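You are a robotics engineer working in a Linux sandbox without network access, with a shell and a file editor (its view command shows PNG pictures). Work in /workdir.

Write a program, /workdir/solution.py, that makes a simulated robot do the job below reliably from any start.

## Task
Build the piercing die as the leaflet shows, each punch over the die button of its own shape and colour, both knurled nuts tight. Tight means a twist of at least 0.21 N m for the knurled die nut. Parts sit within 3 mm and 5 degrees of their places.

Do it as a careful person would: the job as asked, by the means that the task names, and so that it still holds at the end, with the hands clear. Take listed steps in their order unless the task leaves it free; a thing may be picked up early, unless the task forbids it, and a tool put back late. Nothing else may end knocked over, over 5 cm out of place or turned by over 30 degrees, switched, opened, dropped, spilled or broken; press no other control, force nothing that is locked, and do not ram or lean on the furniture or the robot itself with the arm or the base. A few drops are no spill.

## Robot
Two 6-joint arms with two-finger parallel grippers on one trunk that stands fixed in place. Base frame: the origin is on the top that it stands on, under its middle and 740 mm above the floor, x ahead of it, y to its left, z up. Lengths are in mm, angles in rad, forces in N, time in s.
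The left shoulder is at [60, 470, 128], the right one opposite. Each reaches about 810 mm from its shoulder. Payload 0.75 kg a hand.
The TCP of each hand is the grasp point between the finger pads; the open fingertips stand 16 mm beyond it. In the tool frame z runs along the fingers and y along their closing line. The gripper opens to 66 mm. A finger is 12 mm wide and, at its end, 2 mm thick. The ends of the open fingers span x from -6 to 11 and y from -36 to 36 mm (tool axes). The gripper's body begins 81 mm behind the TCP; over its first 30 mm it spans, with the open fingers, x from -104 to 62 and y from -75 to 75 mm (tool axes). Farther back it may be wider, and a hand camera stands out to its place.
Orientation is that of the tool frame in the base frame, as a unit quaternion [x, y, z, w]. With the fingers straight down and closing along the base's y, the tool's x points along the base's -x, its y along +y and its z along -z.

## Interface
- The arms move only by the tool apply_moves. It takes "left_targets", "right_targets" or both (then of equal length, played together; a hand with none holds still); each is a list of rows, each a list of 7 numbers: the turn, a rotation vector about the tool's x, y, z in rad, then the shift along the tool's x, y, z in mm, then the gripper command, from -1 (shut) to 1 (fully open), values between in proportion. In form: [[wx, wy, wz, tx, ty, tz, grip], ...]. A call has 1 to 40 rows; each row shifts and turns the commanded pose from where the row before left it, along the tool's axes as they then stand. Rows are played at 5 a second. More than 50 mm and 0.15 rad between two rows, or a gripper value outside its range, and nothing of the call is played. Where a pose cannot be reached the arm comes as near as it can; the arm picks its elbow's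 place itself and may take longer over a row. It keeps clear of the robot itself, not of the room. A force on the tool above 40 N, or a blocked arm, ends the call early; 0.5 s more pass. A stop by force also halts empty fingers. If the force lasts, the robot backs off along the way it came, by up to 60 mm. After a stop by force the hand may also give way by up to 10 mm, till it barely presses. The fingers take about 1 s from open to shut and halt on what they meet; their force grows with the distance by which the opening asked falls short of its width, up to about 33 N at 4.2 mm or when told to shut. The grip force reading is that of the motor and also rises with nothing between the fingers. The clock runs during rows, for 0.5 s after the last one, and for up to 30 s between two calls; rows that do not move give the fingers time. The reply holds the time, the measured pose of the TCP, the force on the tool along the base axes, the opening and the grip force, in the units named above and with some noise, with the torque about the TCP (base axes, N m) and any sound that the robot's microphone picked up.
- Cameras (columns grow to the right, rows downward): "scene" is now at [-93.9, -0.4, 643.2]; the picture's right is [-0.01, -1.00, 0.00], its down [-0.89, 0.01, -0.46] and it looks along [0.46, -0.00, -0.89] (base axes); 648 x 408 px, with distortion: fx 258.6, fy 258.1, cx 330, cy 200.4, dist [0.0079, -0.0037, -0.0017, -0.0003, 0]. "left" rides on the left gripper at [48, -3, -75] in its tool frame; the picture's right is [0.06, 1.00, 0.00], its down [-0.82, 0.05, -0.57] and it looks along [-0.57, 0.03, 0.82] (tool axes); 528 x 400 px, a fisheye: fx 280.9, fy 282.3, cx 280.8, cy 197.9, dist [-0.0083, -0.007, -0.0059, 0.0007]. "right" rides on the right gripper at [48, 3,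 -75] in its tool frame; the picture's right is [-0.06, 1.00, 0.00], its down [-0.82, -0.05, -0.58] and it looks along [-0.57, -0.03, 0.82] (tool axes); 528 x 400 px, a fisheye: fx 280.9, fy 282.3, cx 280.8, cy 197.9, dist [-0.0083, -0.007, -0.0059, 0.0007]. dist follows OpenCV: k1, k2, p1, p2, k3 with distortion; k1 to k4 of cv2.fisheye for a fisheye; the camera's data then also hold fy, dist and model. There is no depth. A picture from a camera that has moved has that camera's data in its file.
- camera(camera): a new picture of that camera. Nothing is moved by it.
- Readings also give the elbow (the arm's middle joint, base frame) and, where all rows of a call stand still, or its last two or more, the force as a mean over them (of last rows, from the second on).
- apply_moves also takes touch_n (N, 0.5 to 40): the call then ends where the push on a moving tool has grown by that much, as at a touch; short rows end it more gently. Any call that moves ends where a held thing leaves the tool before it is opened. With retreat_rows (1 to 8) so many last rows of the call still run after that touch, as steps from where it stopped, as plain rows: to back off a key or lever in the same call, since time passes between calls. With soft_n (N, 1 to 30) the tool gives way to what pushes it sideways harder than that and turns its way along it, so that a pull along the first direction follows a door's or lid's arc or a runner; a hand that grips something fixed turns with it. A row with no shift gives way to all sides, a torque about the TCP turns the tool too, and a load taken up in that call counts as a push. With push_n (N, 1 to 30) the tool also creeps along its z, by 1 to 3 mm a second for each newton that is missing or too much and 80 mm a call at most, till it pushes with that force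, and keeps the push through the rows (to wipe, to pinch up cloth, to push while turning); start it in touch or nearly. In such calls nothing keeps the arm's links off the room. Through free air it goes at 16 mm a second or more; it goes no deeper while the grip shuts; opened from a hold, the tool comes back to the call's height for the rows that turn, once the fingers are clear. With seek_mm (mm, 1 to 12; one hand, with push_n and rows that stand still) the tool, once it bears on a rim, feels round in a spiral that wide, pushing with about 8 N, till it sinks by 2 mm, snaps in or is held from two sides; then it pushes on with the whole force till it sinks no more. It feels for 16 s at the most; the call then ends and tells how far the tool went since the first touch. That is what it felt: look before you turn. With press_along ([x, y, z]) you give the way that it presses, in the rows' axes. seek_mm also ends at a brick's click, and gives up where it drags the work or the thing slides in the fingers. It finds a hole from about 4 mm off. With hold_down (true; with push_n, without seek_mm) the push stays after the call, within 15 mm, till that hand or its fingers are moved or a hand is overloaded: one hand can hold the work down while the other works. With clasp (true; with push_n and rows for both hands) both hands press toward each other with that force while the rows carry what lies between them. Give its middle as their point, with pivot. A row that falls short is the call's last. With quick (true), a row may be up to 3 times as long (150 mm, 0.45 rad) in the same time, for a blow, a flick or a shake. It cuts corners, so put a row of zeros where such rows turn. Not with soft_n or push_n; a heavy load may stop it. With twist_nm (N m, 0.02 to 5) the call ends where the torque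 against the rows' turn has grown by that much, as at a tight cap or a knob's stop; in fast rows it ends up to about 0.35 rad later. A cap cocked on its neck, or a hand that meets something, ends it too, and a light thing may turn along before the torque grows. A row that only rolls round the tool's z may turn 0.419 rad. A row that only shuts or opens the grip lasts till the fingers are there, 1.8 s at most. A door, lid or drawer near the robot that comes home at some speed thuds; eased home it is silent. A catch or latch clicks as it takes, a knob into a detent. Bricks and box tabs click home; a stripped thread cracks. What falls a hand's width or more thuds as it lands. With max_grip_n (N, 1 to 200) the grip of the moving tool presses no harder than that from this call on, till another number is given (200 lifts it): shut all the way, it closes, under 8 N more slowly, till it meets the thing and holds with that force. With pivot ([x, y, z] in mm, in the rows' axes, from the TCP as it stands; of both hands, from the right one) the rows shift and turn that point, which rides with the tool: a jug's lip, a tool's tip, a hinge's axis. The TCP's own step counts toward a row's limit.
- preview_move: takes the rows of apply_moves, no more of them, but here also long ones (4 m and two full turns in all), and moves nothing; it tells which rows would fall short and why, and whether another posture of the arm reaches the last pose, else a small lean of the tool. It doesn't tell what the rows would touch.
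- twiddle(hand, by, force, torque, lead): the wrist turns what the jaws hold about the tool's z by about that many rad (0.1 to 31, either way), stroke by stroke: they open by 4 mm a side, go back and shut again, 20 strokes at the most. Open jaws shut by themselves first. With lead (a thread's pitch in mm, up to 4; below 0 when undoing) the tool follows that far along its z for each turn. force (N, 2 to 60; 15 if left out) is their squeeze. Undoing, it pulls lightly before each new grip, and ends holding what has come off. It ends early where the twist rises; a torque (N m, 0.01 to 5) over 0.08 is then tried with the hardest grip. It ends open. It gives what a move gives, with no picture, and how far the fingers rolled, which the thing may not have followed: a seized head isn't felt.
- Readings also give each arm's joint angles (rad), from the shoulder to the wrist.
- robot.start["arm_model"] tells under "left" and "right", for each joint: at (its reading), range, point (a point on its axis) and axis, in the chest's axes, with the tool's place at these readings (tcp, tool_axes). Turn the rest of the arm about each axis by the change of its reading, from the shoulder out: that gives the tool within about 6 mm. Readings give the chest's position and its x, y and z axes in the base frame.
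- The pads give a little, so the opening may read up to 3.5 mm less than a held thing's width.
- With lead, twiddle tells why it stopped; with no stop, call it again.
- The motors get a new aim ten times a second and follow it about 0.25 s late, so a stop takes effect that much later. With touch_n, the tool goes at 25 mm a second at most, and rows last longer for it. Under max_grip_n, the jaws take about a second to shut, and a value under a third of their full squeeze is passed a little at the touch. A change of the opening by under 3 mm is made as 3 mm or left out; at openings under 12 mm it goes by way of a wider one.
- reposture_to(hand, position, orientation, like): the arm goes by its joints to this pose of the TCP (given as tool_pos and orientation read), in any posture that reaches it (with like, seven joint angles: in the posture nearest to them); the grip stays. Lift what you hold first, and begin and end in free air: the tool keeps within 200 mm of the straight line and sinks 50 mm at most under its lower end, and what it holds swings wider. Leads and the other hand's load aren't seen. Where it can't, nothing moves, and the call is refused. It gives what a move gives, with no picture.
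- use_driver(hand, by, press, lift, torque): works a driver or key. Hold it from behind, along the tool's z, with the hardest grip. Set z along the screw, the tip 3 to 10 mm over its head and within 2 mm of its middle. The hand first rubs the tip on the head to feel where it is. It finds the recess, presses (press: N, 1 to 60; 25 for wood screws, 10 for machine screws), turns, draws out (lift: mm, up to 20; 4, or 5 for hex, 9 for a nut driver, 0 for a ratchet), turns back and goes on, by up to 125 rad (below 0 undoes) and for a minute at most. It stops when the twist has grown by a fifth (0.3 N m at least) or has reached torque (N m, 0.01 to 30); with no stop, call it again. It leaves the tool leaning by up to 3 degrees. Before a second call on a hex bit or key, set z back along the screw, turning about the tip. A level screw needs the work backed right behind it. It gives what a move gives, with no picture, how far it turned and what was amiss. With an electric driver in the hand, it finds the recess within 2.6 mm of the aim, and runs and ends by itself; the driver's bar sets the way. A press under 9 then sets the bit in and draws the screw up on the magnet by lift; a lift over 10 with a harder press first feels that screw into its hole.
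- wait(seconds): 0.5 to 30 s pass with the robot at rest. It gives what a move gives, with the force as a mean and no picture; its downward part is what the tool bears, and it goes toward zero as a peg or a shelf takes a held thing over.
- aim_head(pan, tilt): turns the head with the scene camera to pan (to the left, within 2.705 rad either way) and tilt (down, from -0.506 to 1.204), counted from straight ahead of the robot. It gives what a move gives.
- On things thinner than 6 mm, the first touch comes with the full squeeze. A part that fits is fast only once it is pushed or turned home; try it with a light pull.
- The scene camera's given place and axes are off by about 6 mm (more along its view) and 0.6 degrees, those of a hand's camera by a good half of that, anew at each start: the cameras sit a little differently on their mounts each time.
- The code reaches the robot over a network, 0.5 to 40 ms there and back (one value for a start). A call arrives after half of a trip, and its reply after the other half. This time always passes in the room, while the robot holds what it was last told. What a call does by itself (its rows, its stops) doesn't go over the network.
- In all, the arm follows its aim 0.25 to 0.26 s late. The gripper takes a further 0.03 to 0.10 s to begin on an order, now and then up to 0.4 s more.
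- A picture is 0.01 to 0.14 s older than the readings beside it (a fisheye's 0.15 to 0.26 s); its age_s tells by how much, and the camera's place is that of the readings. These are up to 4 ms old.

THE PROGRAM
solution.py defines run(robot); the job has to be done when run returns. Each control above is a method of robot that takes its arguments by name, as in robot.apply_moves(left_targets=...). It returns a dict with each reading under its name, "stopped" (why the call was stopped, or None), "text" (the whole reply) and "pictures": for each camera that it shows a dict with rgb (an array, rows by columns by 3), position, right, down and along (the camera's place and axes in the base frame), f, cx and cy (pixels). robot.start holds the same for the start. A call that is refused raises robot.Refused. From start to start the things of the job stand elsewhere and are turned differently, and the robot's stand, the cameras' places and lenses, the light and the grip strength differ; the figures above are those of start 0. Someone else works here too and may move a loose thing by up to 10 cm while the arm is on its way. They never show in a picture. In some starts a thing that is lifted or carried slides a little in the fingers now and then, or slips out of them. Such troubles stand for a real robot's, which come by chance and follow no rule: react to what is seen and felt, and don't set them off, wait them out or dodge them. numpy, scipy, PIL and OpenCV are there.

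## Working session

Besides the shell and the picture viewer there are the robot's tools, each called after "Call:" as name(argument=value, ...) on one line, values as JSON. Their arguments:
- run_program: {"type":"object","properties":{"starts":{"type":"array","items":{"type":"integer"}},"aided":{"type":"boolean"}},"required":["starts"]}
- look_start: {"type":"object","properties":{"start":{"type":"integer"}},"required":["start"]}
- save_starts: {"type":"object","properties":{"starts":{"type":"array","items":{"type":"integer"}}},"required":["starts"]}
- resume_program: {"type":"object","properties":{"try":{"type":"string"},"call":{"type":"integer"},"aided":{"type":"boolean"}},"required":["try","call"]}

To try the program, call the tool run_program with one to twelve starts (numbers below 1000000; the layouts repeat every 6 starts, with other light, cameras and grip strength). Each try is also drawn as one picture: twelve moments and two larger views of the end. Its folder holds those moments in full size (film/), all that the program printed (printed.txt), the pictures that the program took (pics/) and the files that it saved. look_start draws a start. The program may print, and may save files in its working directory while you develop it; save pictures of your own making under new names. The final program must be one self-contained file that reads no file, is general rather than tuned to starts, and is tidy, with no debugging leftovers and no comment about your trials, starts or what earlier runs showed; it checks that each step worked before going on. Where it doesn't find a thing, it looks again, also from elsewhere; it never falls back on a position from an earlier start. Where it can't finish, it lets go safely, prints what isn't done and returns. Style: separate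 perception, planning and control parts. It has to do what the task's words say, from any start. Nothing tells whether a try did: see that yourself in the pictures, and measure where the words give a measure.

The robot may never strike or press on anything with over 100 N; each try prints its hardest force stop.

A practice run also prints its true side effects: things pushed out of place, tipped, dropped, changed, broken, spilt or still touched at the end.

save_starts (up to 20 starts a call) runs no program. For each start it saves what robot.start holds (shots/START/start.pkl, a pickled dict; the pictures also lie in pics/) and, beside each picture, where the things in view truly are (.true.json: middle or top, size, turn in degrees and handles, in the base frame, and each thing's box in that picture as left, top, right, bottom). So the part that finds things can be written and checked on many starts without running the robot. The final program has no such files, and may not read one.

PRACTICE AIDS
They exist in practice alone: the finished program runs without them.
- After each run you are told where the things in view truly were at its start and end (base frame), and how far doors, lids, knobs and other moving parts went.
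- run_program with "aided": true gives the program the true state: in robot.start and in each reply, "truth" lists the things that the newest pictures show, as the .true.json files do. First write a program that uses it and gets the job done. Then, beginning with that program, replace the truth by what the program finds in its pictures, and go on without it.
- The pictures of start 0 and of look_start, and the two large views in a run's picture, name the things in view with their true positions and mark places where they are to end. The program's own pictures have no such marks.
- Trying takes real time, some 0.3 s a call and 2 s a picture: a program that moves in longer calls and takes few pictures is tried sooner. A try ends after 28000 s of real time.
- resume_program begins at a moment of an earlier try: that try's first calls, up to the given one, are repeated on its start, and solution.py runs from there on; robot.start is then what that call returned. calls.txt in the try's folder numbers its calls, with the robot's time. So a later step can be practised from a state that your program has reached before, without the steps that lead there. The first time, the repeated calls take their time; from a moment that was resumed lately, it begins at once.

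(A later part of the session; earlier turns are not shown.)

```bash
cd /workdir; cat src/55_skills*; cat src/60_job*
```

```text
TIPS = (TIP_X, 0, TIP_Z)
PAD_OVERHANG = 1.2
RUBS = (1.5, 2.5, 3.5, 4.5)
# Where each arm first looks at the die from: sideways offset, distance, yaw and lean of the hand.
FIRST_LOOKS = ((0, 210, -45, 0), (0, 170, 0, 0), (30, 170, -90, 0), (40, 170, -90, -15),
               (0, 170, -135, 0), (0, 170, -45, 15), (-20, 165, -90, 0))


class Worker(Arm):
    """An arm that finds its way over the table, and takes and puts parts."""

    def __init__(self, robot, side):
        super().__init__(robot, side)
        self.sign = 1 if side == 'left' else -1
        self.world = None
        self.parked = False

    def travel(self, target):
        points = hand_points(round(self.gap))
        if self.load:
            points = np.vstack([points, load_points(self.load.kind, self.held)])
        chart = Chart(self.world.bodies(self.load) if self.world.things else [self.world.robot])
        for route in routes(self.calibration, self.pose, target, chart, points):
            if self.can_follow(route):
                self.parked = False
                self.calibration.new_visit()
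                self.follow(route)
                return
        raise Setback(f'the {self.side} arm finds no way')

    def park(self):
        if not self.parked:
            self.travel(planar(300, 380 * self.sign, 0, 260) @ DOWN)
            self.parked = True

    def get_bearings(self):
        """Learn how the camera sits on the hand and how the arm errs, by looking at the die from all round."""
        world, sights = self.world, 0
        self.calibration.centre = world.die
        for index, (aside, reach, yaw, lean) in enumerate(FIRST_LOOKS):
            point = carry(world.die, (0, 0, BASE_TOP)) + (0, aside * self.sign, 0)
            target = drawn_in(self.calibration, looking_at(point, reach, self.sign * yaw * DEG, lean * DEG))
            if posture(self.calibration, target) is None or pole_gap(carry(target, hand_points(66))) < 15:
                continue
            self.travel(target)
            if not sights:
                self.measure_mount()
            picture = self.picture()
            if world.sight_die(self, picture):
                sights += 1
                world.weigh_pins(self.view(picture))
        if sights < 3:
            raise Setback(f'the {self.side} camera does not find the die')
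        world.orient_die()

    def measure_mount(self):
        pictures = []
        for opening in (40, 20, OPEN_GAP):
            self.grip(opening)
            pictures.append((self.picture(), self.gap))
        self.mount = find_mount(pictures, self.mount)

    def look_at(self, thing):
        pose = self.world.examine(self, self.picture(), thing)
        if pose is None:
            raise Setback(f'the {thing.kind.name} is not where it was')
        return pose

    def look_over(self, thing, hold, height):
        """Hover above a grasp and look at the thing."""
        target = drawn_in(self.calibration, shift(z=height) @ thing.pose @ hold, 0.975)
        if distance(self.pose, target) < 60 and np.linalg.norm(to_twist(invert(self.pose) @ target)[3:]) < 0.15:
            self.move(target)
        else:
            self.travel(target)
        self.grip(grip_opening(thing.kind))
        return self.look_at(thing)

    def take(self, thing, hold, depth):
        """Close on a thing that has just been looked at, and draw it up by depth and a little more."""
        kind = thing.kind
        grasp = self.look_over(thing, hold, 24) @ hold
        self.settle(shift(z=24) @ grasp, TIPS, (1.2, 1.2, 4, 0.03, 0.03, 0.03), 2)
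        self.move(shift(z=3) @ grasp, 6)
        grasp = self.look_at(thing) @ hold
        self.settle(grasp, TIPS, (0.8, 0.8, 0.8, 0.02, 0.02, 0.015), 4)
        trace_arm(self, 'grasp', grasp, TIPS)  #dev
        strayed = to_twist(shift(*np.negative(TIPS)) @ invert(self.pose) @ grasp @ shift(*TIPS))
        self.relax()
        self.grip(0)
        trace('gap', self.gap)  #dev
        if not self.holds(kind.width):
            self.grip(grip_opening(kind))
            raise Setback(f'the fingers missed the {kind.name}')
        self.load, self.calibration.payload = thing, kind.mass
        self.held = about(shift(*TIPS), strayed * (1, 0, 1, 0, 1, not kind.closings)) @ invert(hold)
        self.carry_load()
        self.check_load(self.picture(), fresh=True)
        self.draw_out(depth)

    def draw_out(self, depth, more=15):
        start = self.pose
        if depth > 2 and not self.glide(shift(z=depth + 3) @ start, self.foot, (0.5, 0.5, 1.5, 0.012, 0.012, 0.012), 7, 24):
            raise Setback(f'the {self.load.kind.name} does not come out')
        self.move(shift(z=depth + more) @ start)

    def check_load(self, picture, fresh=False):
        if not self.holds(self.load.kind.width) or not self.world.examine_load(self, picture, fresh):
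            raise Setback(f'the {self.load.kind.name} has slipped')

    @property
    def foot(self):
        return self.held[:3, 3]

    def bearing(self, pose):
        """The tool's pose that brings the load to pose."""
        return pose @ invert(self.held)

    def take_aim(self, seat, goal):
        """Look at the die and the load; returns the goal, moved along with the parts that guide it."""
        picture = self.picture()
        self.check_load(picture)
        self.world.sight_die(self, picture)
        return self.world.play(self, picture, seat) @ goal

    def approach(self, seat, goal):
        """Carry the load to some way above its seat; returns the goal as seen from there."""
        above = shift(z=seat.entry + 22) @ goal
        if seat.kind.closings != 2:
            self.travel(self.bearing(above))
            return self.take_aim(seat, goal)
        across = self.world.die[:3, 1] * np.sign(self.world.die[0, 1])
        self.travel(self.bearing(shift(*(45 * across)) @ above))
        aim = self.take_aim(seat, goal)
        self.move(self.bearing(shift(z=seat.entry + 22) @ aim))
        return aim

    def poise(self, seat, goal, aim):
        """Hold the load level, a little above its seat; returns the goal as seen from there."""
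        lean = 0.012 if seat.kind.closings == 2 else 0.02
        for _ in range(4):
            target = self.bearing(shift(z=seat.entry + 7) @ aim)
            self.move(target, 6)
            self.settle(target, self.foot, (1.5, 1.5, 2.5, lean / 2, lean / 2, 0.015), 3)
            aim = self.take_aim(seat, goal)
            off = to_twist(invert(shift(z=seat.entry + 7) @ aim) @ self.load.pose)
            if np.abs(off / (3, 3, 3.5, lean, lean, 0.04)).max() < 1:
                break
        return aim

    def land(self, seat, aim):
        """Bring the load down on the mouth of its seat with a light push; returns whether it went in."""
        rim, long = shift(z=seat.entry) @ aim, seat.kind.closings == 2
        tolerance = (0.35, 0.35, 0.5, *[0.015 if long else 0.025] * 2, 0.004 if long else 0.012)
        self.line_up(self.bearing(rim), self.foot, tolerance, 3)
        self.sink(self.foot, rim[2, 3] + 3.2, 4)
        self.line_up(self.bearing(rim), self.foot, tolerance, 16)
        trace_arm(self, 'lined', self.bearing(rim), self.foot)  #dev
        return self.sink_in(seat, aim)

    def sink_in(self, seat, aim):
        rim = aim[2, 3] + seat.entry
        self.sink(self.foot, rim - 4.2, 5)
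        trace_arm(self, 'sunk', self.bearing(shift(z=seat.entry) @ aim), self.foot)  #dev
        return self.height(self.foot) < rim - 2.8

    def feel_for(self, seat, aim, radii):
        """Rub the load round on the mouth of its seat; returns whether it went in."""
        wiggle = (0.003 if seat.kind.closings == 2 else 0.025) * bool(seat.kind.turns)
        for radius in radii:
            self.rub(self.foot, radius, radius * wiggle)
            trace('rubbed', radius)  #dev
            if self.sink_in(seat, aim):
                return True
        return False

    def lower(self, seat, aim):
        """Guide the load down its seat as far as it goes; returns how far above home it is seen to be."""
        long, button = seat.kind.closings == 2, seat.kind.closings == 4
        depth = 4 if button else -2.0
        self.glide(self.bearing(shift(z=depth) @ aim), self.foot, (0.6, 0.6, 1, 0.012, 0.012, 0.005 if long else 0.012), 6, 8)
        trace_arm(self, 'down', self.bearing(aim), self.foot)  #dev
        self.relax()
        picture = self.picture()
        self.check_load(picture)
        self.world.sight_die(self, picture)
        trace('HOME?', show(invert(aim) @ self.load.pose))  #dev
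        return self.load.pose[2, 3] - aim[2, 3] if tilt(self.load.pose) < 6 * DEG else np.inf

    def insert(self, seat, goal):
        """Put the load into its seat, looking anew after each miss; returns where it went."""
        aim = self.approach(seat, goal)
        allowed = seat.entry - 2.5 if seat.kind.closings == 4 else 2.5
        for attempt in range(6):
            aim = self.poise(seat, goal, aim)
            radii = () if seat.kind is PILLAR and attempt < 2 else RUBS[:2 + attempt // 2]
            if self.land(seat, aim) or self.feel_for(seat, aim, radii):
                found = np.clip(to_twist(invert(aim) @ self.load.pose), -1.5, 1.5)
                if self.lower(seat, aim @ from_twist(found * (0.5, 0.5, 0, 0, 0, 0.5))) < allowed:
                    return aim
            trace('MISS', attempt)  #dev
            self.draw_out(max(0, aim[2, 3] + seat.entry - self.height(self.foot)), 6)
        raise Setback(f'the {seat.kind.name} does not go in')

    def press_home(self, goal):
        """Press a button down with both fingertips, one on each side of its hole."""
        axes = frame(self.pose[:3, :3])
        corner = np.add(TIPS, (np.clip(-60 * axes[2, 0], -4, 4), 0, PAD_OVERHANG))
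        on_top = shift(*carry(goal, (0, 0, 20))) @ axes @ shift(*-corner)
        self.move(shift(z=15) @ on_top, 5)
        self.grip(17.5)
        self.line_up(shift(z=5) @ on_top, corner, (0.7, 0.7, 1, 0.05, 0.05, 0.05), 6)
        self.sink(corner, carry(on_top, corner)[2], 5)
        for force in (10, 16, 21, 25, 29, 33):
            self.press(on_top, corner, force)
            trace_arm(self, f'home {force}', on_top, corner)  #dev
            if self.height(corner) < carry(on_top, corner)[2] + (0.4 if force < 29 else 1.5):
                break
        self.relax()

    def set_down(self, goal):
        self.travel(self.bearing(shift(z=25) @ goal))
        self.check_load(self.picture())
        self.move(self.bearing(shift(z=5) @ goal), 6)
        self.settle(self.bearing(shift(z=4) @ goal), self.foot, (2, 2, 2, 0.008, 0.008, 0.03), 3)
        self.glide(self.bearing(shift(z=-2.5) @ goal), self.foot, (2, 2, 1, 0.01, 0.01, 0.03), 2.5, 2)
        trace_arm(self, 'set down', self.bearing(goal), self.foot)  #dev
        thing = self.load
        self.let_go()
        self.withdraw()
        thing.pose, thing.seen_by = goal, None

    def let_go(self):
        self.relax()
        if self.load:
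            self.grip(grip_opening(self.load.kind))
        self.load, self.calibration.payload = None, 0.0

    def withdraw(self):
        start = self.pose
        self.move(shift(z=8) @ start, 4)
        self.move(shift(z=40) @ start)

    def screw(self, seat, goal):
        aim = self.poise(seat, goal, self.approach(seat, goal))
        rim, foot = shift(z=seat.entry) @ aim, self.foot
        def note(tag):  #dev
            trace(tag, (carry(self.pose, foot) - aim[:3, 3]).round(1), 'roll', self.joints[5].round(2), 'lag', round((self.aim - self.joints)[5] * 1e3), 'twist', round(self.twist, 2), 'F', np.round(self.reply[self.side + '_force']).astype(int), self.gap, self.reply['stopped'] or '', [l for l in tell(self.reply) if 'stops so far' not in l and 'stopped' not in l] or '')  #dev
        def truth():  #dev
            self.picture(); trace('   T', [(t['centre'], t['foot_top_z'], t['yaw'], t['tilt']) for t in _SPY[0].truth or () if 'nut' in t['name'] and abs(t['centre'][1] - aim[1, 3]) < 30])  #dev
        self.land(seat, aim)
        note('landed')  #dev
        truth()  #dev
        careful = seat.place[0, 3] > 0
        for stroke in range(16):
            if stroke:
                self.relax()
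                self.grip(grip_opening(NUT))
            room = self.roll_room(1)
            back = min(self.roll_room(-1), 4.4 - room)
            if back > 0.1:
                self.roll(-back, 0.4)
            note('back')  #dev
            self.grip(0)
            if stroke < 2:
                axis = shift(*(rim[:3, 3] - carry(self.pose, foot))) @ self.pose
                self.press(axis, foot, 3)
            total = min(4.4, self.roll_room(1))
            for _ in range(2):
                stop = self.roll(total / 2, 0.2, twist_nm=0.3) if careful else self.roll(total / 2, 0.4)
                note('turned')  #dev
                if stop or abs(self.twist) > 0.22:
                    break
            truth()  #dev
            if stop or abs(self.twist) > 0.22:
                for _ in range(4):
                    self.roll(0.03, 0.03)
                    note('more')  #dev
                truth()  #dev
                break
        return aim

# ====================================================================== job

class Job:
    def __init__(self, robot):
        self.robot = robot
        self.arms = {side: Worker(robot, side) for side in ('left', 'right')}
        self.world = World([arm.kinematics.shoulder for arm in self.arms.values()])
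        self.current = None
        for arm in self.arms.values():
            arm.world = self.world

    def use(self, side):
        for arm in self.arms.values():
            if arm.side != side:
                arm.park()
        return self.arms.get(side)

    def scene(self):
        self.use(None)
        return View(self.robot.camera(camera='scene')['pictures']['scene'])

    def prepare(self):
        self.world.survey(self.scene())
        for side in self.arms:
            self.use(side).get_bearings()

    def planner(self, thing):
        calibrations = {side: arm.calibration for side, arm in self.arms.items()}
        return Planner(calibrations, thing.kind, self.world.bodies(thing), self.world.table_top)

    def leg_for(self, thing, seat, ask_robot=False):
        planner = self.planner(thing)

        def passable(leg):
            way = planner.way_to(leg, thing.pose, self.arms[leg.side].pose, seat.entry + 22 if leg.final else 25)
            return way and (not ask_robot or self.use(leg.side).can_follow(way, 7))

        release = shift(z=4 if seat.kind.closings == 4 else 0)
        leg = planner.choose(thing.pose, release @ self.world.die @ seat.place, passable, thing.shunned)
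        return leg._replace(goal=invert(release) @ leg.goal) if leg and leg.final else leg

    def next_pair(self, seats):
        """The part and the seat to do next: the easiest of the pairing that is easiest in all."""
        kind = seats[0].kind
        seats = [seat for seat in seats if seat.kind is kind]
        things = [thing for thing in self.world.things if thing.kind is kind and not thing.seat]
        if len(seats) == 1:
            return things[0], seats[0]
        legs = [[self.leg_for(thing, seat) for thing in things] for seat in seats]
        costs = [[leg.cost if leg else 99 for leg in row] for row in legs]
        trace('costs', np.round(costs, 1).tolist())  #dev
        order = min(permutations(range(len(things))), key=lambda order: sum(row[k] for row, k in zip(costs, order)))
        row = min(range(len(seats)), key=lambda row: costs[row][order[row]])
        return things[order[row]], seats[row]

    def fetch(self, thing, seat):
        """Pick a thing up with the arm and the grasp that suit its seat; returns the leg begun."""
        for _ in range(4):
            leg, before = self.leg_for(thing, seat, True), thing.pose
            if not leg:
                raise Setback(f'no grasp takes the {thing.kind.name} to its place')
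            self.current = thing, leg
            trace('leg', thing.kind.name, leg.side, 'final' if leg.final else show(leg.goal), round(leg.cost, 1), show(thing.pose @ leg.hold @ DOWN))  #dev
            arm = self.use(leg.side)
            arm.look_over(thing, leg.hold, HOVER)
            change = to_twist(invert(before) @ thing.pose)
            if np.linalg.norm(change[:3]) < 4 and abs(change[5]) < 0.12:
                break
        arm.take(thing, leg.hold, self.world.depth_of(thing))
        return leg

    def fit(self, thing, seat):
        world = self.world
        while True:
            leg = self.fetch(thing, seat)
            arm = self.arms[leg.side]
            if leg.final:
                break
            arm.set_down(leg.goal)
        aim = (arm.screw if seat.kind is NUT else arm.insert)(seat, leg.goal)
        arm.let_go()
        if seat.kind.closings == 4:
            arm.press_home(aim)
        arm.withdraw()
        thing.pose = aim
        picture = arm.picture()
        world.sight_die(arm, picture)
        if world.examine_seated(arm, picture, thing, aim, spread(0.6, 3, 0.02, 0.04 * bool(seat.kind.turns))) is None:
            trace('UNSEEN')  #dev
        thing.seat = seat

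    def recover(self):
        """Get the hands empty and clear, and see afresh where everything is."""
        for arm in self.arms.values():
            if arm.load and arm.holds(arm.load.kind.width):
                arm.draw_out(self.world.depth_of(arm.load))
                arm.set_down(self.planner(arm.load).resting_place(arm.side, arm.load.pose, invert(arm.held)))
            elif not arm.parked:
                arm.let_go()
                arm.withdraw()
        self.world.resurvey(self.scene())

    def build(self):
        setbacks = 0
        for seats in STEPS:
            while self.world.vacant(seats):
                checkpoint(self, self.world.vacant(seats)[0].kind.name)  #dev
                try:
                    self.fit(*self.next_pair(self.world.vacant(seats)))
                except Setback as setback:
                    print(setback)
                    trace('SETBACK', setback)  #dev
                    setbacks += 1
                    if setbacks > 5:
                        raise
                    if self.current:
                        self.current[0].shunned.append(self.current[1])
                    self.recover()
        self.use(None)


def run(robot):
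    job = Job(robot)
    job.prepare()
    job.build()
```

```bash
cd /workdir; cat dev/build.py dev/hooks.py dev/lib.py dev/lg.py dev/land.py dev/fits.py; ls runs; ls runs/* | head -50
```

```text
"""python3 dev/build.py final | dev [RUN CALL] [stop=NAME] [extra=FILE]"""
import sys,glob
a=[x for x in sys.argv[1:] if '=' not in x];o=dict(x.split('=') for x in sys.argv[1:] if '=' in x)
src='\n\n\n'.join(open(f).read().strip('\n') for f in sorted(glob.glob('/workdir/src/*.py')))+'\n'
if a[0]=='final': src=''.join(l for l in src.splitlines(True) if not l.rstrip().endswith('#dev'))
else:
    src+=open('/workdir/dev/hooks.py').read()+f"\nRESUME={repr(f'/workdir/runs/{a[1]}/ck_{a[2]}.pkl') if len(a)>1 else None}\nSTOP_AT={o.get('stop')!r}\n"
    if 'extra' in o: src+=open(o['extra']).read()
compile(src,'s','exec');open(o.get('out','/workdir/solution.py'),'w').write(src)

# ---- dev hooks
import pickle as _pk, time as _tm, os as _os, traceback as _tb
np.set_printoptions(precision=2,suppress=True,linewidth=200)
_SAID=set();_LOG=[None];_SPY=[None];_T0=_tm.time();_NF=[0]
def show(M): return np.r_[M[:3,3],np.degrees(vector_of(M[:3,:3]))].round(1)
class Spy:
    def __init__(s,robot,n=0): s._r=robot;s.start=robot.start;s.Refused=robot.Refused;s.n=n;s.truth=None;s.t=0
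    def __getattr__(s,k):
        f=getattr(s._r,k)
        def g(**a):
            try: r=f(**a)
            except s.Refused as e: trace('REFUSED',k,e);raise
            s.n+=1;s.truth=r.get('truth',s.truth);s.t=r.get('time_s',s.t)
            if k=='preview_move' and 'every row' not in r['text']: trace('preview',r['text'][:200])
            return r
        return g
def trace(*a):
    if _SPY[0] is None:
        if _os.environ.get('TRACE'): print(*a)
        return
    if _LOG[0] is None:_LOG[0]=open('log.txt','w',buffering=1)
    _LOG[0].write(f'{_SPY[0].n} '+' '.join(str(x) for x in a)+'\n')
def tell(r): return [l for l in r['text'].splitlines() if not any(l.startswith(k) for k in('time_s','left_','right_','chest','head pan','left joints','right joints','truth'))]
def trace_arm(a,tag,target,point):
    trace(tag,carry(a.pose,point)-carry(target,point),np.degrees(vector_of(a.pose[:3,:3]@target[:3,:3].T)).round(1),'lead',((a.aim-a.joints)*1e3).round().astype(int),'F',np.round(a.reply[a.side+'_force']).astype(int))
def trace_fit(tag,view,shape,expected,fit,others):
    if _SPY[0] is None: return
    _NF[0]+=1;d=to_twist(frame(fit.pose[:3,:3]@expected[:3,:3].T,carry(fit.pose,shape.middle)-carry(expected,shape.middle)));d[3:]/=DEG
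    trace(f'fit#{_NF[0]}',tag,round(fit.quality,2),fit.count,d.round(1))
    _os.makedirs('dbg',exist_ok=True)
    _pk.dump(dict(tag=tag,pic=cv2.imencode('.png',view.picture['rgb'])[1],meta={k:v for k,v in view.picture.items() if k!='rgb'},pose=view.pose,expected=expected,fit=fit.pose,q=fit.quality,shape=_name(shape),screens=[(getattr(b.shape,'gap',None),b.pose) for b in view.screens],others=[(_name(b.shape),b.pose) for b in others],n=_SPY[0].n),open(f'dbg/{_NF[0]:04d}.pkl','wb'))
_KINDS={k.name:k for k in [BASE,RACK,*STOCK]};_SEATS=[s for ss in STEPS for s in ss]
def _name(shape): return next((n for n,k in _KINDS.items() if k.shape is shape),None)
_fs=finger_shape
def finger_shape(gap):
    s=_fs(gap);s.gap=gap;return s
class _P(_pk.Pickler):
    def persistent_id(s,o):
        if isinstance(o,Spy): return ('robot',)
        if isinstance(o,type) and globals().get(o.__name__) is o: return ('g',o.__name__)
        if isinstance(o,Kind): return ('k',o.name)
        if isinstance(o,Seat): return ('s',[i for i,x in enumerate(_SEATS) if x is o][0])
class _U(_pk.Unpickler):
    def persistent_load(s,p): return _SPY[0] if p[0]=='robot' else globals()[p[1]] if p[0]=='g' else _KINDS[p[1]] if p[0]=='k' else _SEATS[p[1]]
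def checkpoint(job,name):
    if _SPY[0] is None: return
    for t in _SPY[0].truth or ():
        if t['centre'][2]>24 and abs(t['centre'][0]-job.world.die[0,3])<25 and abs(t['centre'][1]-job.world.die[1,3])<110 and t['name'] not in _SAID: _SAID.add(t['name']);trace('TRUTH',t['name'],t['centre'],t['foot_top_z'],t['yaw'],t['tilt'])
    trace('CHECKPOINT',name,f'robot {_SPY[0].t:.0f}s real {_tm.time()-_T0:.0f}s');_P(open(f'ck_{_SPY[0].n}.pkl','wb')).dump(job)
    if STOP_AT and name.startswith(STOP_AT): raise KeyboardInterrupt
_run=run
def run(robot):
    try:
        if RESUME:
            _SPY[0]=Spy(robot,int(RESUME.split('_')[-1][:-4]));job=_U(open(RESUME,'rb')).load();RESUMED(job)
        else:
            _SPY[0]=Spy(robot);_run(_SPY[0])
    except KeyboardInterrupt: pass
    except Exception: trace(_tb.format_exc());print(_tb.format_exc()[-400:])
    trace('END',f'robot {_SPY[0].t:.0f}s real {_tm.time()-_T0:.0f}s');print('END',_SPY[0].n,f'{_tm.time()-_T0:.0f}s')
def RESUMED(job): job.build()
"""dev helper: loads all src modules into one namespace"""
import glob as _g, pickle, sys, time
for _f in sorted(_g.glob('/workdir/src/*.py')): exec(compile(open(_f).read(),_f,'exec'))
exec(open('/workdir/dev/hooks.py').read());RESUME=STOP_AT=None
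np.set_printoptions(precision=2,suppress=True,linewidth=200)
def overlay(view,bodies,s=2,others=()):
    im=cv2.resize(view.picture['rgb'],None,fx=s,fy=s,interpolation=cv2.INTER_CUBIC)
    for b in bodies:
        seen=view.edges_of(b[0],b[1],[o for o in [*bodies,*others] if o is not b])
        for u in seen.pixels: cv2.circle(im,tuple(np.round(((u+.5)*s-.5)*8).astype(int)),6,(255,0,255),-1,cv2.LINE_AA,3)
    return im
def crop(view,body,others=(),size=260,margin=12,extra=()):
    lo,hi=body[0].bounds;c=np.array([[x,y,z] for x in(lo[0],hi[0]) for y in(lo[1],hi[1]) for z in(lo[2],hi[2])])
    uv=np.clip(view.project(carry(body[1],c)),0,(527,399) if view.image.shape[1]==528 else (647,407));m=(uv.min(0)+uv.max(0))/2;r=(uv.max(0)-uv.min(0)).max()/2+margin;s=size/(2*r)
    im=cv2.warpAffine(view.picture['rgb'],np.array([[s,0,size/2-s*m[0]],[0,s,size/2-s*m[1]]]),(size,size),flags=cv2.INTER_CUBIC)
    for b,col in [(body,(255,0,255))]+[(e,(0,255,255)) for e in extra]:
        for u in view.edges_of(b[0],b[1],[o for o in (*others,body) if o is not b and o[1] is not b[1]]).pixels: cv2.circle(im,tuple(np.round(((u-m)*s+size/2)*8).astype(int)),6,col,-1,cv2.LINE_AA,3)
    return im
def tile(ims,cols,f='/workdir/pics/m.png'):
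    ims=list(ims);cols=min(cols,len(ims))
    while len(ims)%cols: ims.append(np.zeros_like(ims[0]))
    cv2.imwrite(f,np.vstack([np.hstack(ims[i:i+cols]) for i in range(0,len(ims),cols)])[...,::-1])
def put(im,t,y=12): cv2.putText(im,t,(3,y),0,.42,(0,0,0),3);cv2.putText(im,t,(3,y),0,.42,(255,255,0),1);return im
def rtool(r,h): return frame(quaternion_rotation(r[h+'_orientation']),r[h+'_tool_pos'])
def show(M): return np.r_[M[:3,3],np.degrees(vector_of(M[:3,:3]))].round(2)

def load_fit(run,k):
    d=pickle.load(open(f'/workdir/runs/{run}/dbg/{k:04d}.pkl','rb'));pic=dict(d['meta'],rgb=cv2.imdecode(d['pic'],1))
    d['view']=View(pic,d['pose'],[Body(finger_shape(g),p) for g,p in d['screens'] if g is not None]);d['others']=[Body(_KINDS[n].shape,p) for n,p in d['others'] if n];d['kind']=_KINDS[d['shape']];d['shape']=d['kind'].shape;return d
def load_job(run,n):
    import lib;return _U(open(f'/workdir/runs/{run}/ck_{n}.pkl','rb')).load()
"""python3 dev/lg.py RUN [from] [to] [all] : compact log"""
import sys,re
run=sys.argv[1];a=int(sys.argv[2]) if len(sys.argv)>2 else 0;b=int(sys.argv[3]) if len(sys.argv)>3 else 10**9;full=len(sys.argv)>4
n=0
for l in open(f'/workdir/runs/{run}/log.txt'):
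    m=re.match(r'(\d+) ',l)
    if m:n=int(m[1])
    elif not l.startswith('<run') and 'Error' not in l: continue
    if not a<=n<=b: continue
    if not full and re.search(r' fit#\d+ (die|free|held) .*?(0\.[5-9]\d*|1\.0) \d+ \[',l): continue
    if not full and re.search(r'^\d+ (  trim|  load stayed|glide|confirms|examine)|fit#\d+ (?!seated|die|held).* 0\.[6-9]\d* \d+ \[',l): continue
    l=re.sub(r'-0\. ','0 ',l);l=re.sub(r'(\d)\.(?=[ \]])',r'\1',l);l=re.sub(r'\s+',' ',l).replace('[ ','[').replace(' ]',']').replace("'stops so far: 0', ",'').replace('-0]','0]')
    print(l[:260])
"""compact landing summary per part"""
import sys,re
for run in sys.argv[1:]:
    print('==',run);out='';trims=0
    for l in open(f'/workdir/runs/{run}/log.txt'):
        m=re.match(r'(\d+) +(\S+) ?(.*)',l)
        if not m: continue
        n,k,r=m.groups();v=[[float(x) for x in g.split()] for g in re.findall(r'\[([-\d. e+]+)\]',r)]
        if k=='leg':
            if out and 'L(' in out: print(out)
            w=r.split();i=w.index('left') if 'left' in w else w.index('right');import math
            out=f"{n} {' '.join(x[:5] for x in w[:i])} {w[i][0]}{round(math.hypot(*v[-1][3:5])/1.11,-1):.0f}:"
        elif k=='lined': out+=f' L({v[0][0]:.1f},{v[0][1]:.1f},{v[0][2]:.0f})'
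        elif k=='sunk':
            out+=f' {v[0][2]:.1f}' + (f'({v[0][0]:.1f},{v[0][1]:.1f})' if out.endswith(')') and 'L(' in out[-16:] or v[0][2]<-2.8 else '')
        elif k=='down': out+=f' D{v[0][2]:.1f}'
        elif k=='HOME?': out+=' H'+','.join(f'{x:.1f}' for x in v[0][:5])
        elif k=='MISS': out+=' X'
        elif k=='home': out=re.sub(r' P\d+:\S+$','',out)+f' P{r.split()[0]}:{v[0][2]:.1f}'
        elif k.startswith('fit#') and r.startswith('seated') and 'H' in out[-45:]: out+=' S'+re.search(r'\d\.\d+',r)[0]+f':{v[0][2]:.1f}'
        elif k=='SETBACK': out+=' SETBACK'
    print(out)
"""python3 dev/fits.py RUN k1,k2,a-b [size] [cols] -> pics/m.png"""
import sys;sys.path.insert(0,'/workdir/dev')
from lib import *
ks=[k for p in sys.argv[2].split(',') for k in (range(int(p.split('-')[0]),int(p.split('-')[-1])+1))]
size=int(sys.argv[3]) if len(sys.argv)>3 else 300
ims=[]
for k in ks:
    d=load_fit(sys.argv[1],k);ims.append(put(crop(d['view'],Body(d['shape'],d['fit']),d['others'],size,25),f"{k} {d['tag']} {d['q']:.2f}"))
tile(ims,int(sys.argv[4]) if len(sys.argv)>4 else 4)
002_start1
003_start3
004_start3
005_start0
005_start4
006_start3
008_start3
009_start3
010_start3
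011_start3
012_start3
013_start3
014_start3
015_start3
016_start0
016_start2
017_start0
017_start2
018_start0
018_start1
018_start2
018_start3
018_start4
018_start5
runs/002_start1:
pics

runs/003_start3:
calls.txt
film
film.png
pics
printed.txt
solution.py

runs/004_start3:
calls.txt
film
film.png
log.pkl
pics
printed.txt
solution.py

runs/005_start0:
calls.txt
film
film.png
log.pkl
pics
printed.txt
solution.py

runs/005_start4:
calls.txt
film
film.png
log.pkl
pics
printed.txt
solution.py

runs/006_start3:
calls.txt
film
film.png
log.pkl
pics
printed.txt
solution.py

runs/008_start3:
calls.pkl
calls.txt
```

```bash
cd /workdir; python3 dev/lg.py 018_start1 1456 99999 | cut -c1-230 | head -90; echo; cat runs/018_start1/printed.txt | tail -30 | cut -c1-250
```

```text
1456 leg nut left final 0.0 [258.9 246.2 23.5 0 0 -45] 
1470 grasp [-0.5 -0.34 -0.12] [-0.2 0.4 0.2] lead [-1 5 5 25 5 -20] F [-3 1 2] 
1472 gap 27.0 
1477 fit#245 seated punch plate 0.74 101 [0.4 -0.2 0 0 0 -0.4] 
1480 fit#248 seated punch plate 0.77 81 [0.4 0.1 0 0 0 -0.4] 
1500 lined [0.29 0.68 2.12] [0.4 1.3 0.2] lead [-3 -9 -3 26 1 -10] F [-1 6 -1] 
1503 sunk [0.01 0.84 0.1] [0.7 1.5 0.2] lead [-3 5 -3 24 1 -10] F [0 7 5] 
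1503 landed [0 0.8 12.1] roll -0.53 lag -10 twist -0.02 F [0 7 5] 27.0 
1504 T [([141.0, 109.0, 122.0], [113.0, 132.0], -165.0, 1)] 
1505 back [-1.9 -0.1 11] roll 1.66 lag 0 twist -0.01 F [-2 4 2] 27.0 
1507 turned [-0.6 -0.3 7.9] roll -0.53 lag -22 twist 0.09 F [0 0 2] 27.0 
1508 turned [-2.2 0.7 7.3] roll -2.73 lag -22 twist 0.07 F [-2 -3 2] 27.0 
1509 T [([140.0, 108.0, 117.0], [108.0, 127.0], 68.0, 0)] 
1511 back [-2.7 0.6 7.3] roll -2.74 lag -7 twist -0.06 F [1 -8 2] 39.1 
1513 Traceback (most recent call last): 
ZeroDivisionError: float division by zero 
1513 END robot 1717s real 2639s 

the diamond punch has slipped
"solution.py", line 2062, in screw
    stop = self.roll(total / 2, 0.2, twist_nm=0.3) if careful else self.roll(total / 2, 0.4)
           ~~~~~~~~~^^^^^^^^^^^^^^^^^^^^^^^^^^^^^^
  File "solution.py", line 1763, in roll
    return self._send([[0, 0, float(angle / count), 0, 0, 0, grip]] * count, **options)
                                    ~~~~~~^~~~~~~
ZeroDivisionError: float division by zero

END 1513 2639s
```

```bash
cd /workdir; python3 dev/lg.py 018_start3 1368 99999 | cut -c1-230 | head -90
```

```text
1368 leg nut right final 0.0 [59.8 -255.9 23.5 0 0 90] 
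1382 grasp [0.16 -0.11 -0.08] [-0.3 -0.1 0.1] lead [7 -24 -5 19 11 -8] F [-1 11 -8] 
1384 gap 26.3 
1389 load SWUNG 0.51 [-1 0 0 0 0 0] 0.58 [0 -0.2 -2.5 0 0 0] 0.75 [0.2 -0.2 -2.8 0 3.4 0] 
1389 fit#254 seated punch plate 0.82 66 [-0.3 -0.7 0 0 0 -0.2] 
1394 fit#257 seated punch plate 0.93 43 [0.3 0.3 0 0 0 -0.1] 
1405 lined [-0.04 0.07 1.06] [-0.5 0 0] lead [-2 -8 -9 19 6 -8] F [1 2 1] 
1409 sunk [-0.43 -0.62 -3.64] [-1.3 0.2 0.1] lead [-3 2 -9 19 4 -8] F [-1 -6 1] 
1409 landed [-0.4 -0.6 8.4] roll 0.07 lag -8 twist 0.0 F [-1 -6 1] 26.3 
1410 T [([160.0, -58.0, 119.0], [110.0, 129.0], 91.0, 0)] 
1411 lost aim ['stopped in row 4 (right hand): the held thing left the tool; the commanded pose is now the measured one'] 
1412 rebase [] [1.8 -0.2 0.5 0.1 0.3 0] 
1412 back [15.2 -5.2 8.7] roll -1.53 lag 0 twist -0.05 F [1 -1 4] 0.0 
1414 turned [11.8 -8 9] roll -0.86 lag 15 twist 0.1 F [10 -9 14] 0.0 
1415 turned [11.9 -11 8.5] roll -0.21 lag 14 twist 0.14 F [7 -15 12] 0.0 
1416 T [([155.0, -56.0, 119.0], [108.0, 129.0], 100.0, 3)] 
1419 back [14.2 -8.3 10.9] roll -2.09 lag 6259 twist -0.22 F [4 4 -1] 39.8 
1421 lost aim ['right hand out of reach, approached as far as the arm can: row 8 (row 8: joint 6 at its end (1 is at the shoulder); short by 1.0 mm and 0.14 rad)'] 
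1422 rebase [] [0.1 1.1 0.2 -0.2 0 0.1] 
1422 Traceback (most recent call last): 
ZeroDivisionError: float division by zero 
1422 END robot 1598s real 2048s 
```

```bash
cd /workdir; ls runs/018_start3 | head -50; grep -n -E "^ *14(0[5-9]|1[0-3])" runs/018_start3/calls.txt | cut -c1-420; python3 - <<'E'
import pickle
d=pickle.load(open('/workdir/runs/018_start3/calls.pkl','rb'))
print(type(d),len(d)); print(str(d[1410])[:1500] if isinstance(d,list) else list(d)[:10])
E
```

```text
calls.txt
ck_1217.pkl
ck_1294.pkl
ck_136.pkl
ck_1367.pkl
ck_202.pkl
ck_288.pkl
ck_368.pkl
ck_490.pkl
ck_558.pkl
ck_61.pkl
ck_638.pkl
ck_716.pkl
ck_795.pkl
ck_864.pkl
ck_960.pkl
dbg
film
film.png
log.txt
pics
printed.txt
solution.py
1405:1405 1579.1 s apply_moves
1406:1406 1580.0 s apply_moves
1407:1407 1580.9 s apply_moves
1408:1408 1581.8 s apply_moves
1409:1409 1582.8 s apply_moves
1410:1410 1582.8 s camera
1411:1411 1584.8 s apply_moves
1412:1412 1585.6 s reposture_to
1413:1413 1586.9 s apply_movesTraceback (most recent call last):
  File "<stdin>", line 2, in <module>
FileNotFoundError: [Errno 2] No such file or directory: '/workdir/runs/018_start3/calls.pkl'
```

```bash
cd /workdir; awk '$1>=1368 && $1<=1412' runs/018_start3/log.txt | cut -c1-220; python3 dev/fits.py 018_start3 250-258 300 5
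```

```text
1368 leg nut right final 0.0 [  59.8 -255.9   23.5   -0.    -0.    90. ]
1372 fit#248 nut 0.84 125 [-1.3 -0.7 -0.3 -0.  -0.  -0. ]
1374 fit#249 nut 0.79 132 [ 0.2 -0.2  0.2 -0.  -0.   0. ]
1378 fit#250 nut 0.75 136 [-0.  -0.2  0.2 -0.  -0.   0. ]
1382 grasp [ 0.16 -0.11 -0.08] [-0.3 -0.1  0.1] lead [  7 -24  -5  19  11  -8] F [-1 11 -8]
1384 gap 26.3
1385   load stayed 0.70 [ 0.2 -0.2 -0.  -0.   0.  -0. ] 0.68 [ 0.  -0.1  0.3 -0.   0.  -0. ] 0.71 [ 0.3 -0.2 -0.2 -0.   0.6 -0. ]
1385 fit#251 held nut 0.7 129 [ 0.2  0.2 -0.  -0.  -0.  -0. ]
1389   load SWUNG 0.51 [-1. -0. -0.  0. -0. -0.] 0.58 [ 0.  -0.2 -2.5  0.   0.  -0. ] 0.75 [ 0.2 -0.2 -2.8  0.   3.4 -0. ]
1389 fit#252 held nut 0.75 120 [ 0.2  0.1 -3.  -3.3  0.9 -0. ]
1389 fit#253 die 0.93 200 [-0.6 -0.   0.2 -0.   0.   0.1]
1389 fit#254 seated punch plate 0.82 66 [-0.3 -0.7  0.  -0.  -0.  -0.2]
1394   load stayed 0.76 [-0.  0.  0.  0. -0.  0.] 0.76 [-0.  0.  0.  0. -0. -0.] 0.76 [-0.2  0.   0.3  0.   0.2  0. ]
1394 fit#255 held nut 0.76 119 [-0. -0.  0.  0.  0.  0.]
1394 fit#256 die 0.9 198 [ 0.1  0.1  0.4 -0.  -0.   0. ]
1394 fit#257 seated punch plate 0.93 43 [ 0.3  0.3  0.  -0.   0.  -0.1]
1395   trim [ 0.  0.  0.  0. -7. -2.] [-0.19 -1.43  6.15] [-0.2 -0.2 -0. ] lead [ -3  -7 -10  17   2   0] F [ 0 -4 -2]
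1396   trim [ 1.  0.  0.  0. -6.  4.] [-0.03 -1.22  6.25] [-0.2 -0.3  0.2] lead [ -3  -8 -10  18  -5  -7] F [-1 -6 -2]
1397   trim [ 0.  0.  0.  0. -5. -7.] [-0.   -0.9   6.28] [-0.1 -0.3 -0.3] lead [-3 -8 -9 18 -7 -5] F [ -2 -12  -3]
1402   trim [0. 0. 0. 0. 7. 4.] [0.15 1.63 1.09] [-0.1 -0.   0.1] lead [ -2  -7 -10  14   3  -7] F [-2 -6 -3]
1403   trim [ 0.  0.  0.  0.  0. -2.] [0.   0.2  1.01] [-0.5  0.  -0.1] lead [-2 -8 -9 14  7 -3] F [-2 -5 -1]
1404   trim [0. 0. 0. 2. 0. 0.] [ 0.41 -0.04  1.06] [-0.5 -0.1  0.1] lead [-2 -8 -9 16  6 -8] F [2 4 2]
1405   trim [0. 0. 0. 0. 0. 0.] [-0.04  0.07  1.06] [-0.5  0.   0. ] lead [-2 -8 -9 19  6 -8] F [1 2 1]
1405 lined [-0.04  0.07  1.06] [-0.5  0.   0. ] lead [-2 -8 -9 19  6 -8] F [1 2 1]
1409 sunk [-0.43 -0.62 -3.64] [-1.3  0.2  0.1] lead [-3  2 -9 19  4 -8] F [-1 -6  1]
1409 landed [-0.4 -0.6  8.4] roll 0.07 lag -8 twist 0.0 F [-1 -6  1] 26.3  
1410    T [([160.0, -58.0, 119.0], [110.0, 129.0], 91.0, 0)]
1411 lost aim ['stopped in row 4 (right hand): the held thing left the tool; the commanded pose is now the measured one']
1412 rebase [] [ 1.8 -0.2  0.5  0.1  0.3  0. ]
1412 back [15.2 -5.2  8.7] roll -1.53 lag 0 twist -0.05 F [ 1 -1  4] 0.0  Traceback (most recent call last):
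  File "/workdir/dev/fits.py", line 8, in <module>
    d=load_fit(sys.argv[1],k);ims.append(put(crop(d['view'],Body(d['shape'],d['fit']),d['others'],size,25),f"{k} {d['tag']} {d['q']:.2f}"))
  File "/workdir/dev/lib.py", line 28, in load_fit
    d=pickle.load(open(f'/workdir/runs/{run}/dbg/{k:04d}.pkl','rb'));pic=dict(d['meta'],rgb=cv2.imdecode(d['pic'],1))
                  ~~~~^^^^^^^^^^^^^^^^^^^^^^^^^^^^^^^^^^^^^^^^^^^^^
FileNotFoundError: [Errno 2] No such file or directory: '/workdir/runs/018_start3/dbg/0258.pkl'
```

View /workdir/pics/m.png

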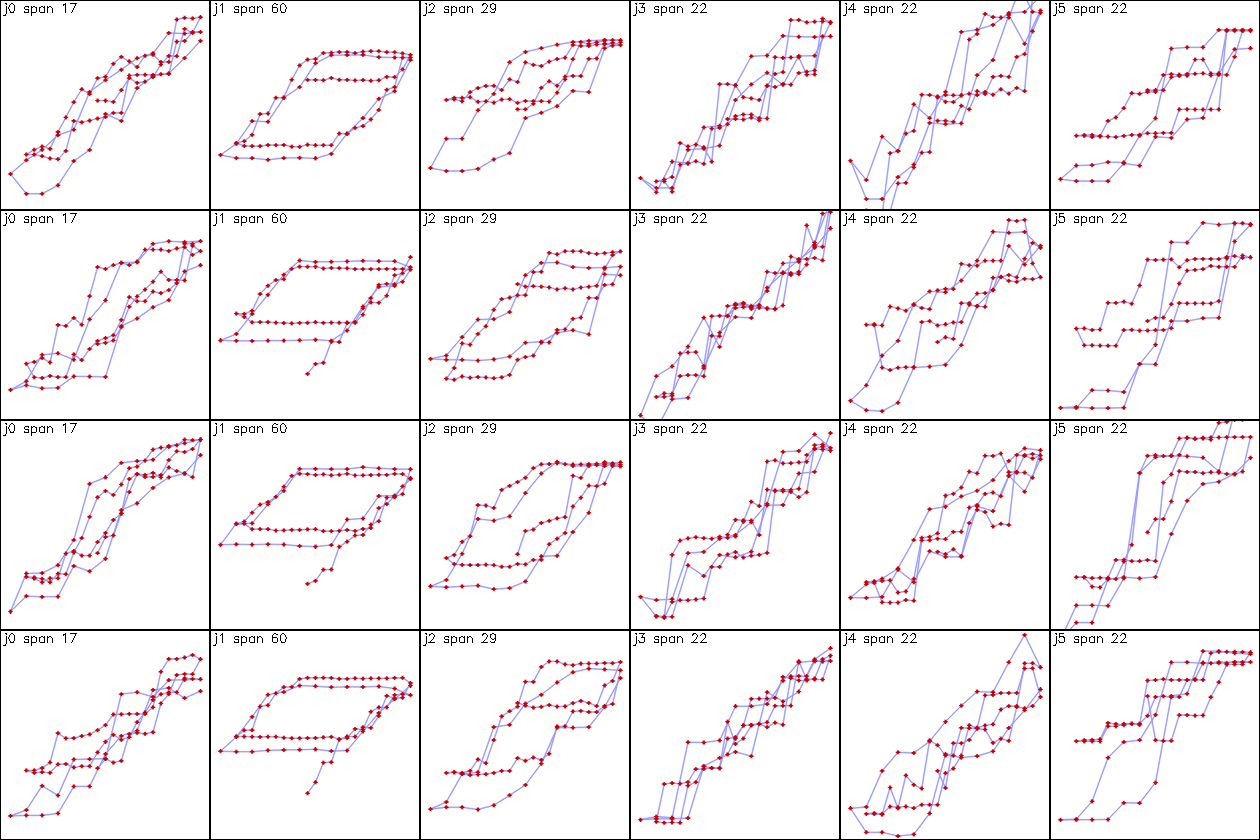

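```bash
cd /workdir; python3 dev/fits.py 018_start3 250,251,252,255 330 4; ls runs/018_start3/pics | tail -6; ls runs/018_start3/film
```

```text
960_left.json
960_left.png
965_left.json
965_left.png
970_left.json
970_left.png
00_0s.png
01_51s.png
02_105s.png
03_163s.png
04_264s.png
05_410s.png
06_569s.png
07_743s.png
08_915s.png
09_1127s.png
10_1365s.png
11_1598s.png
```

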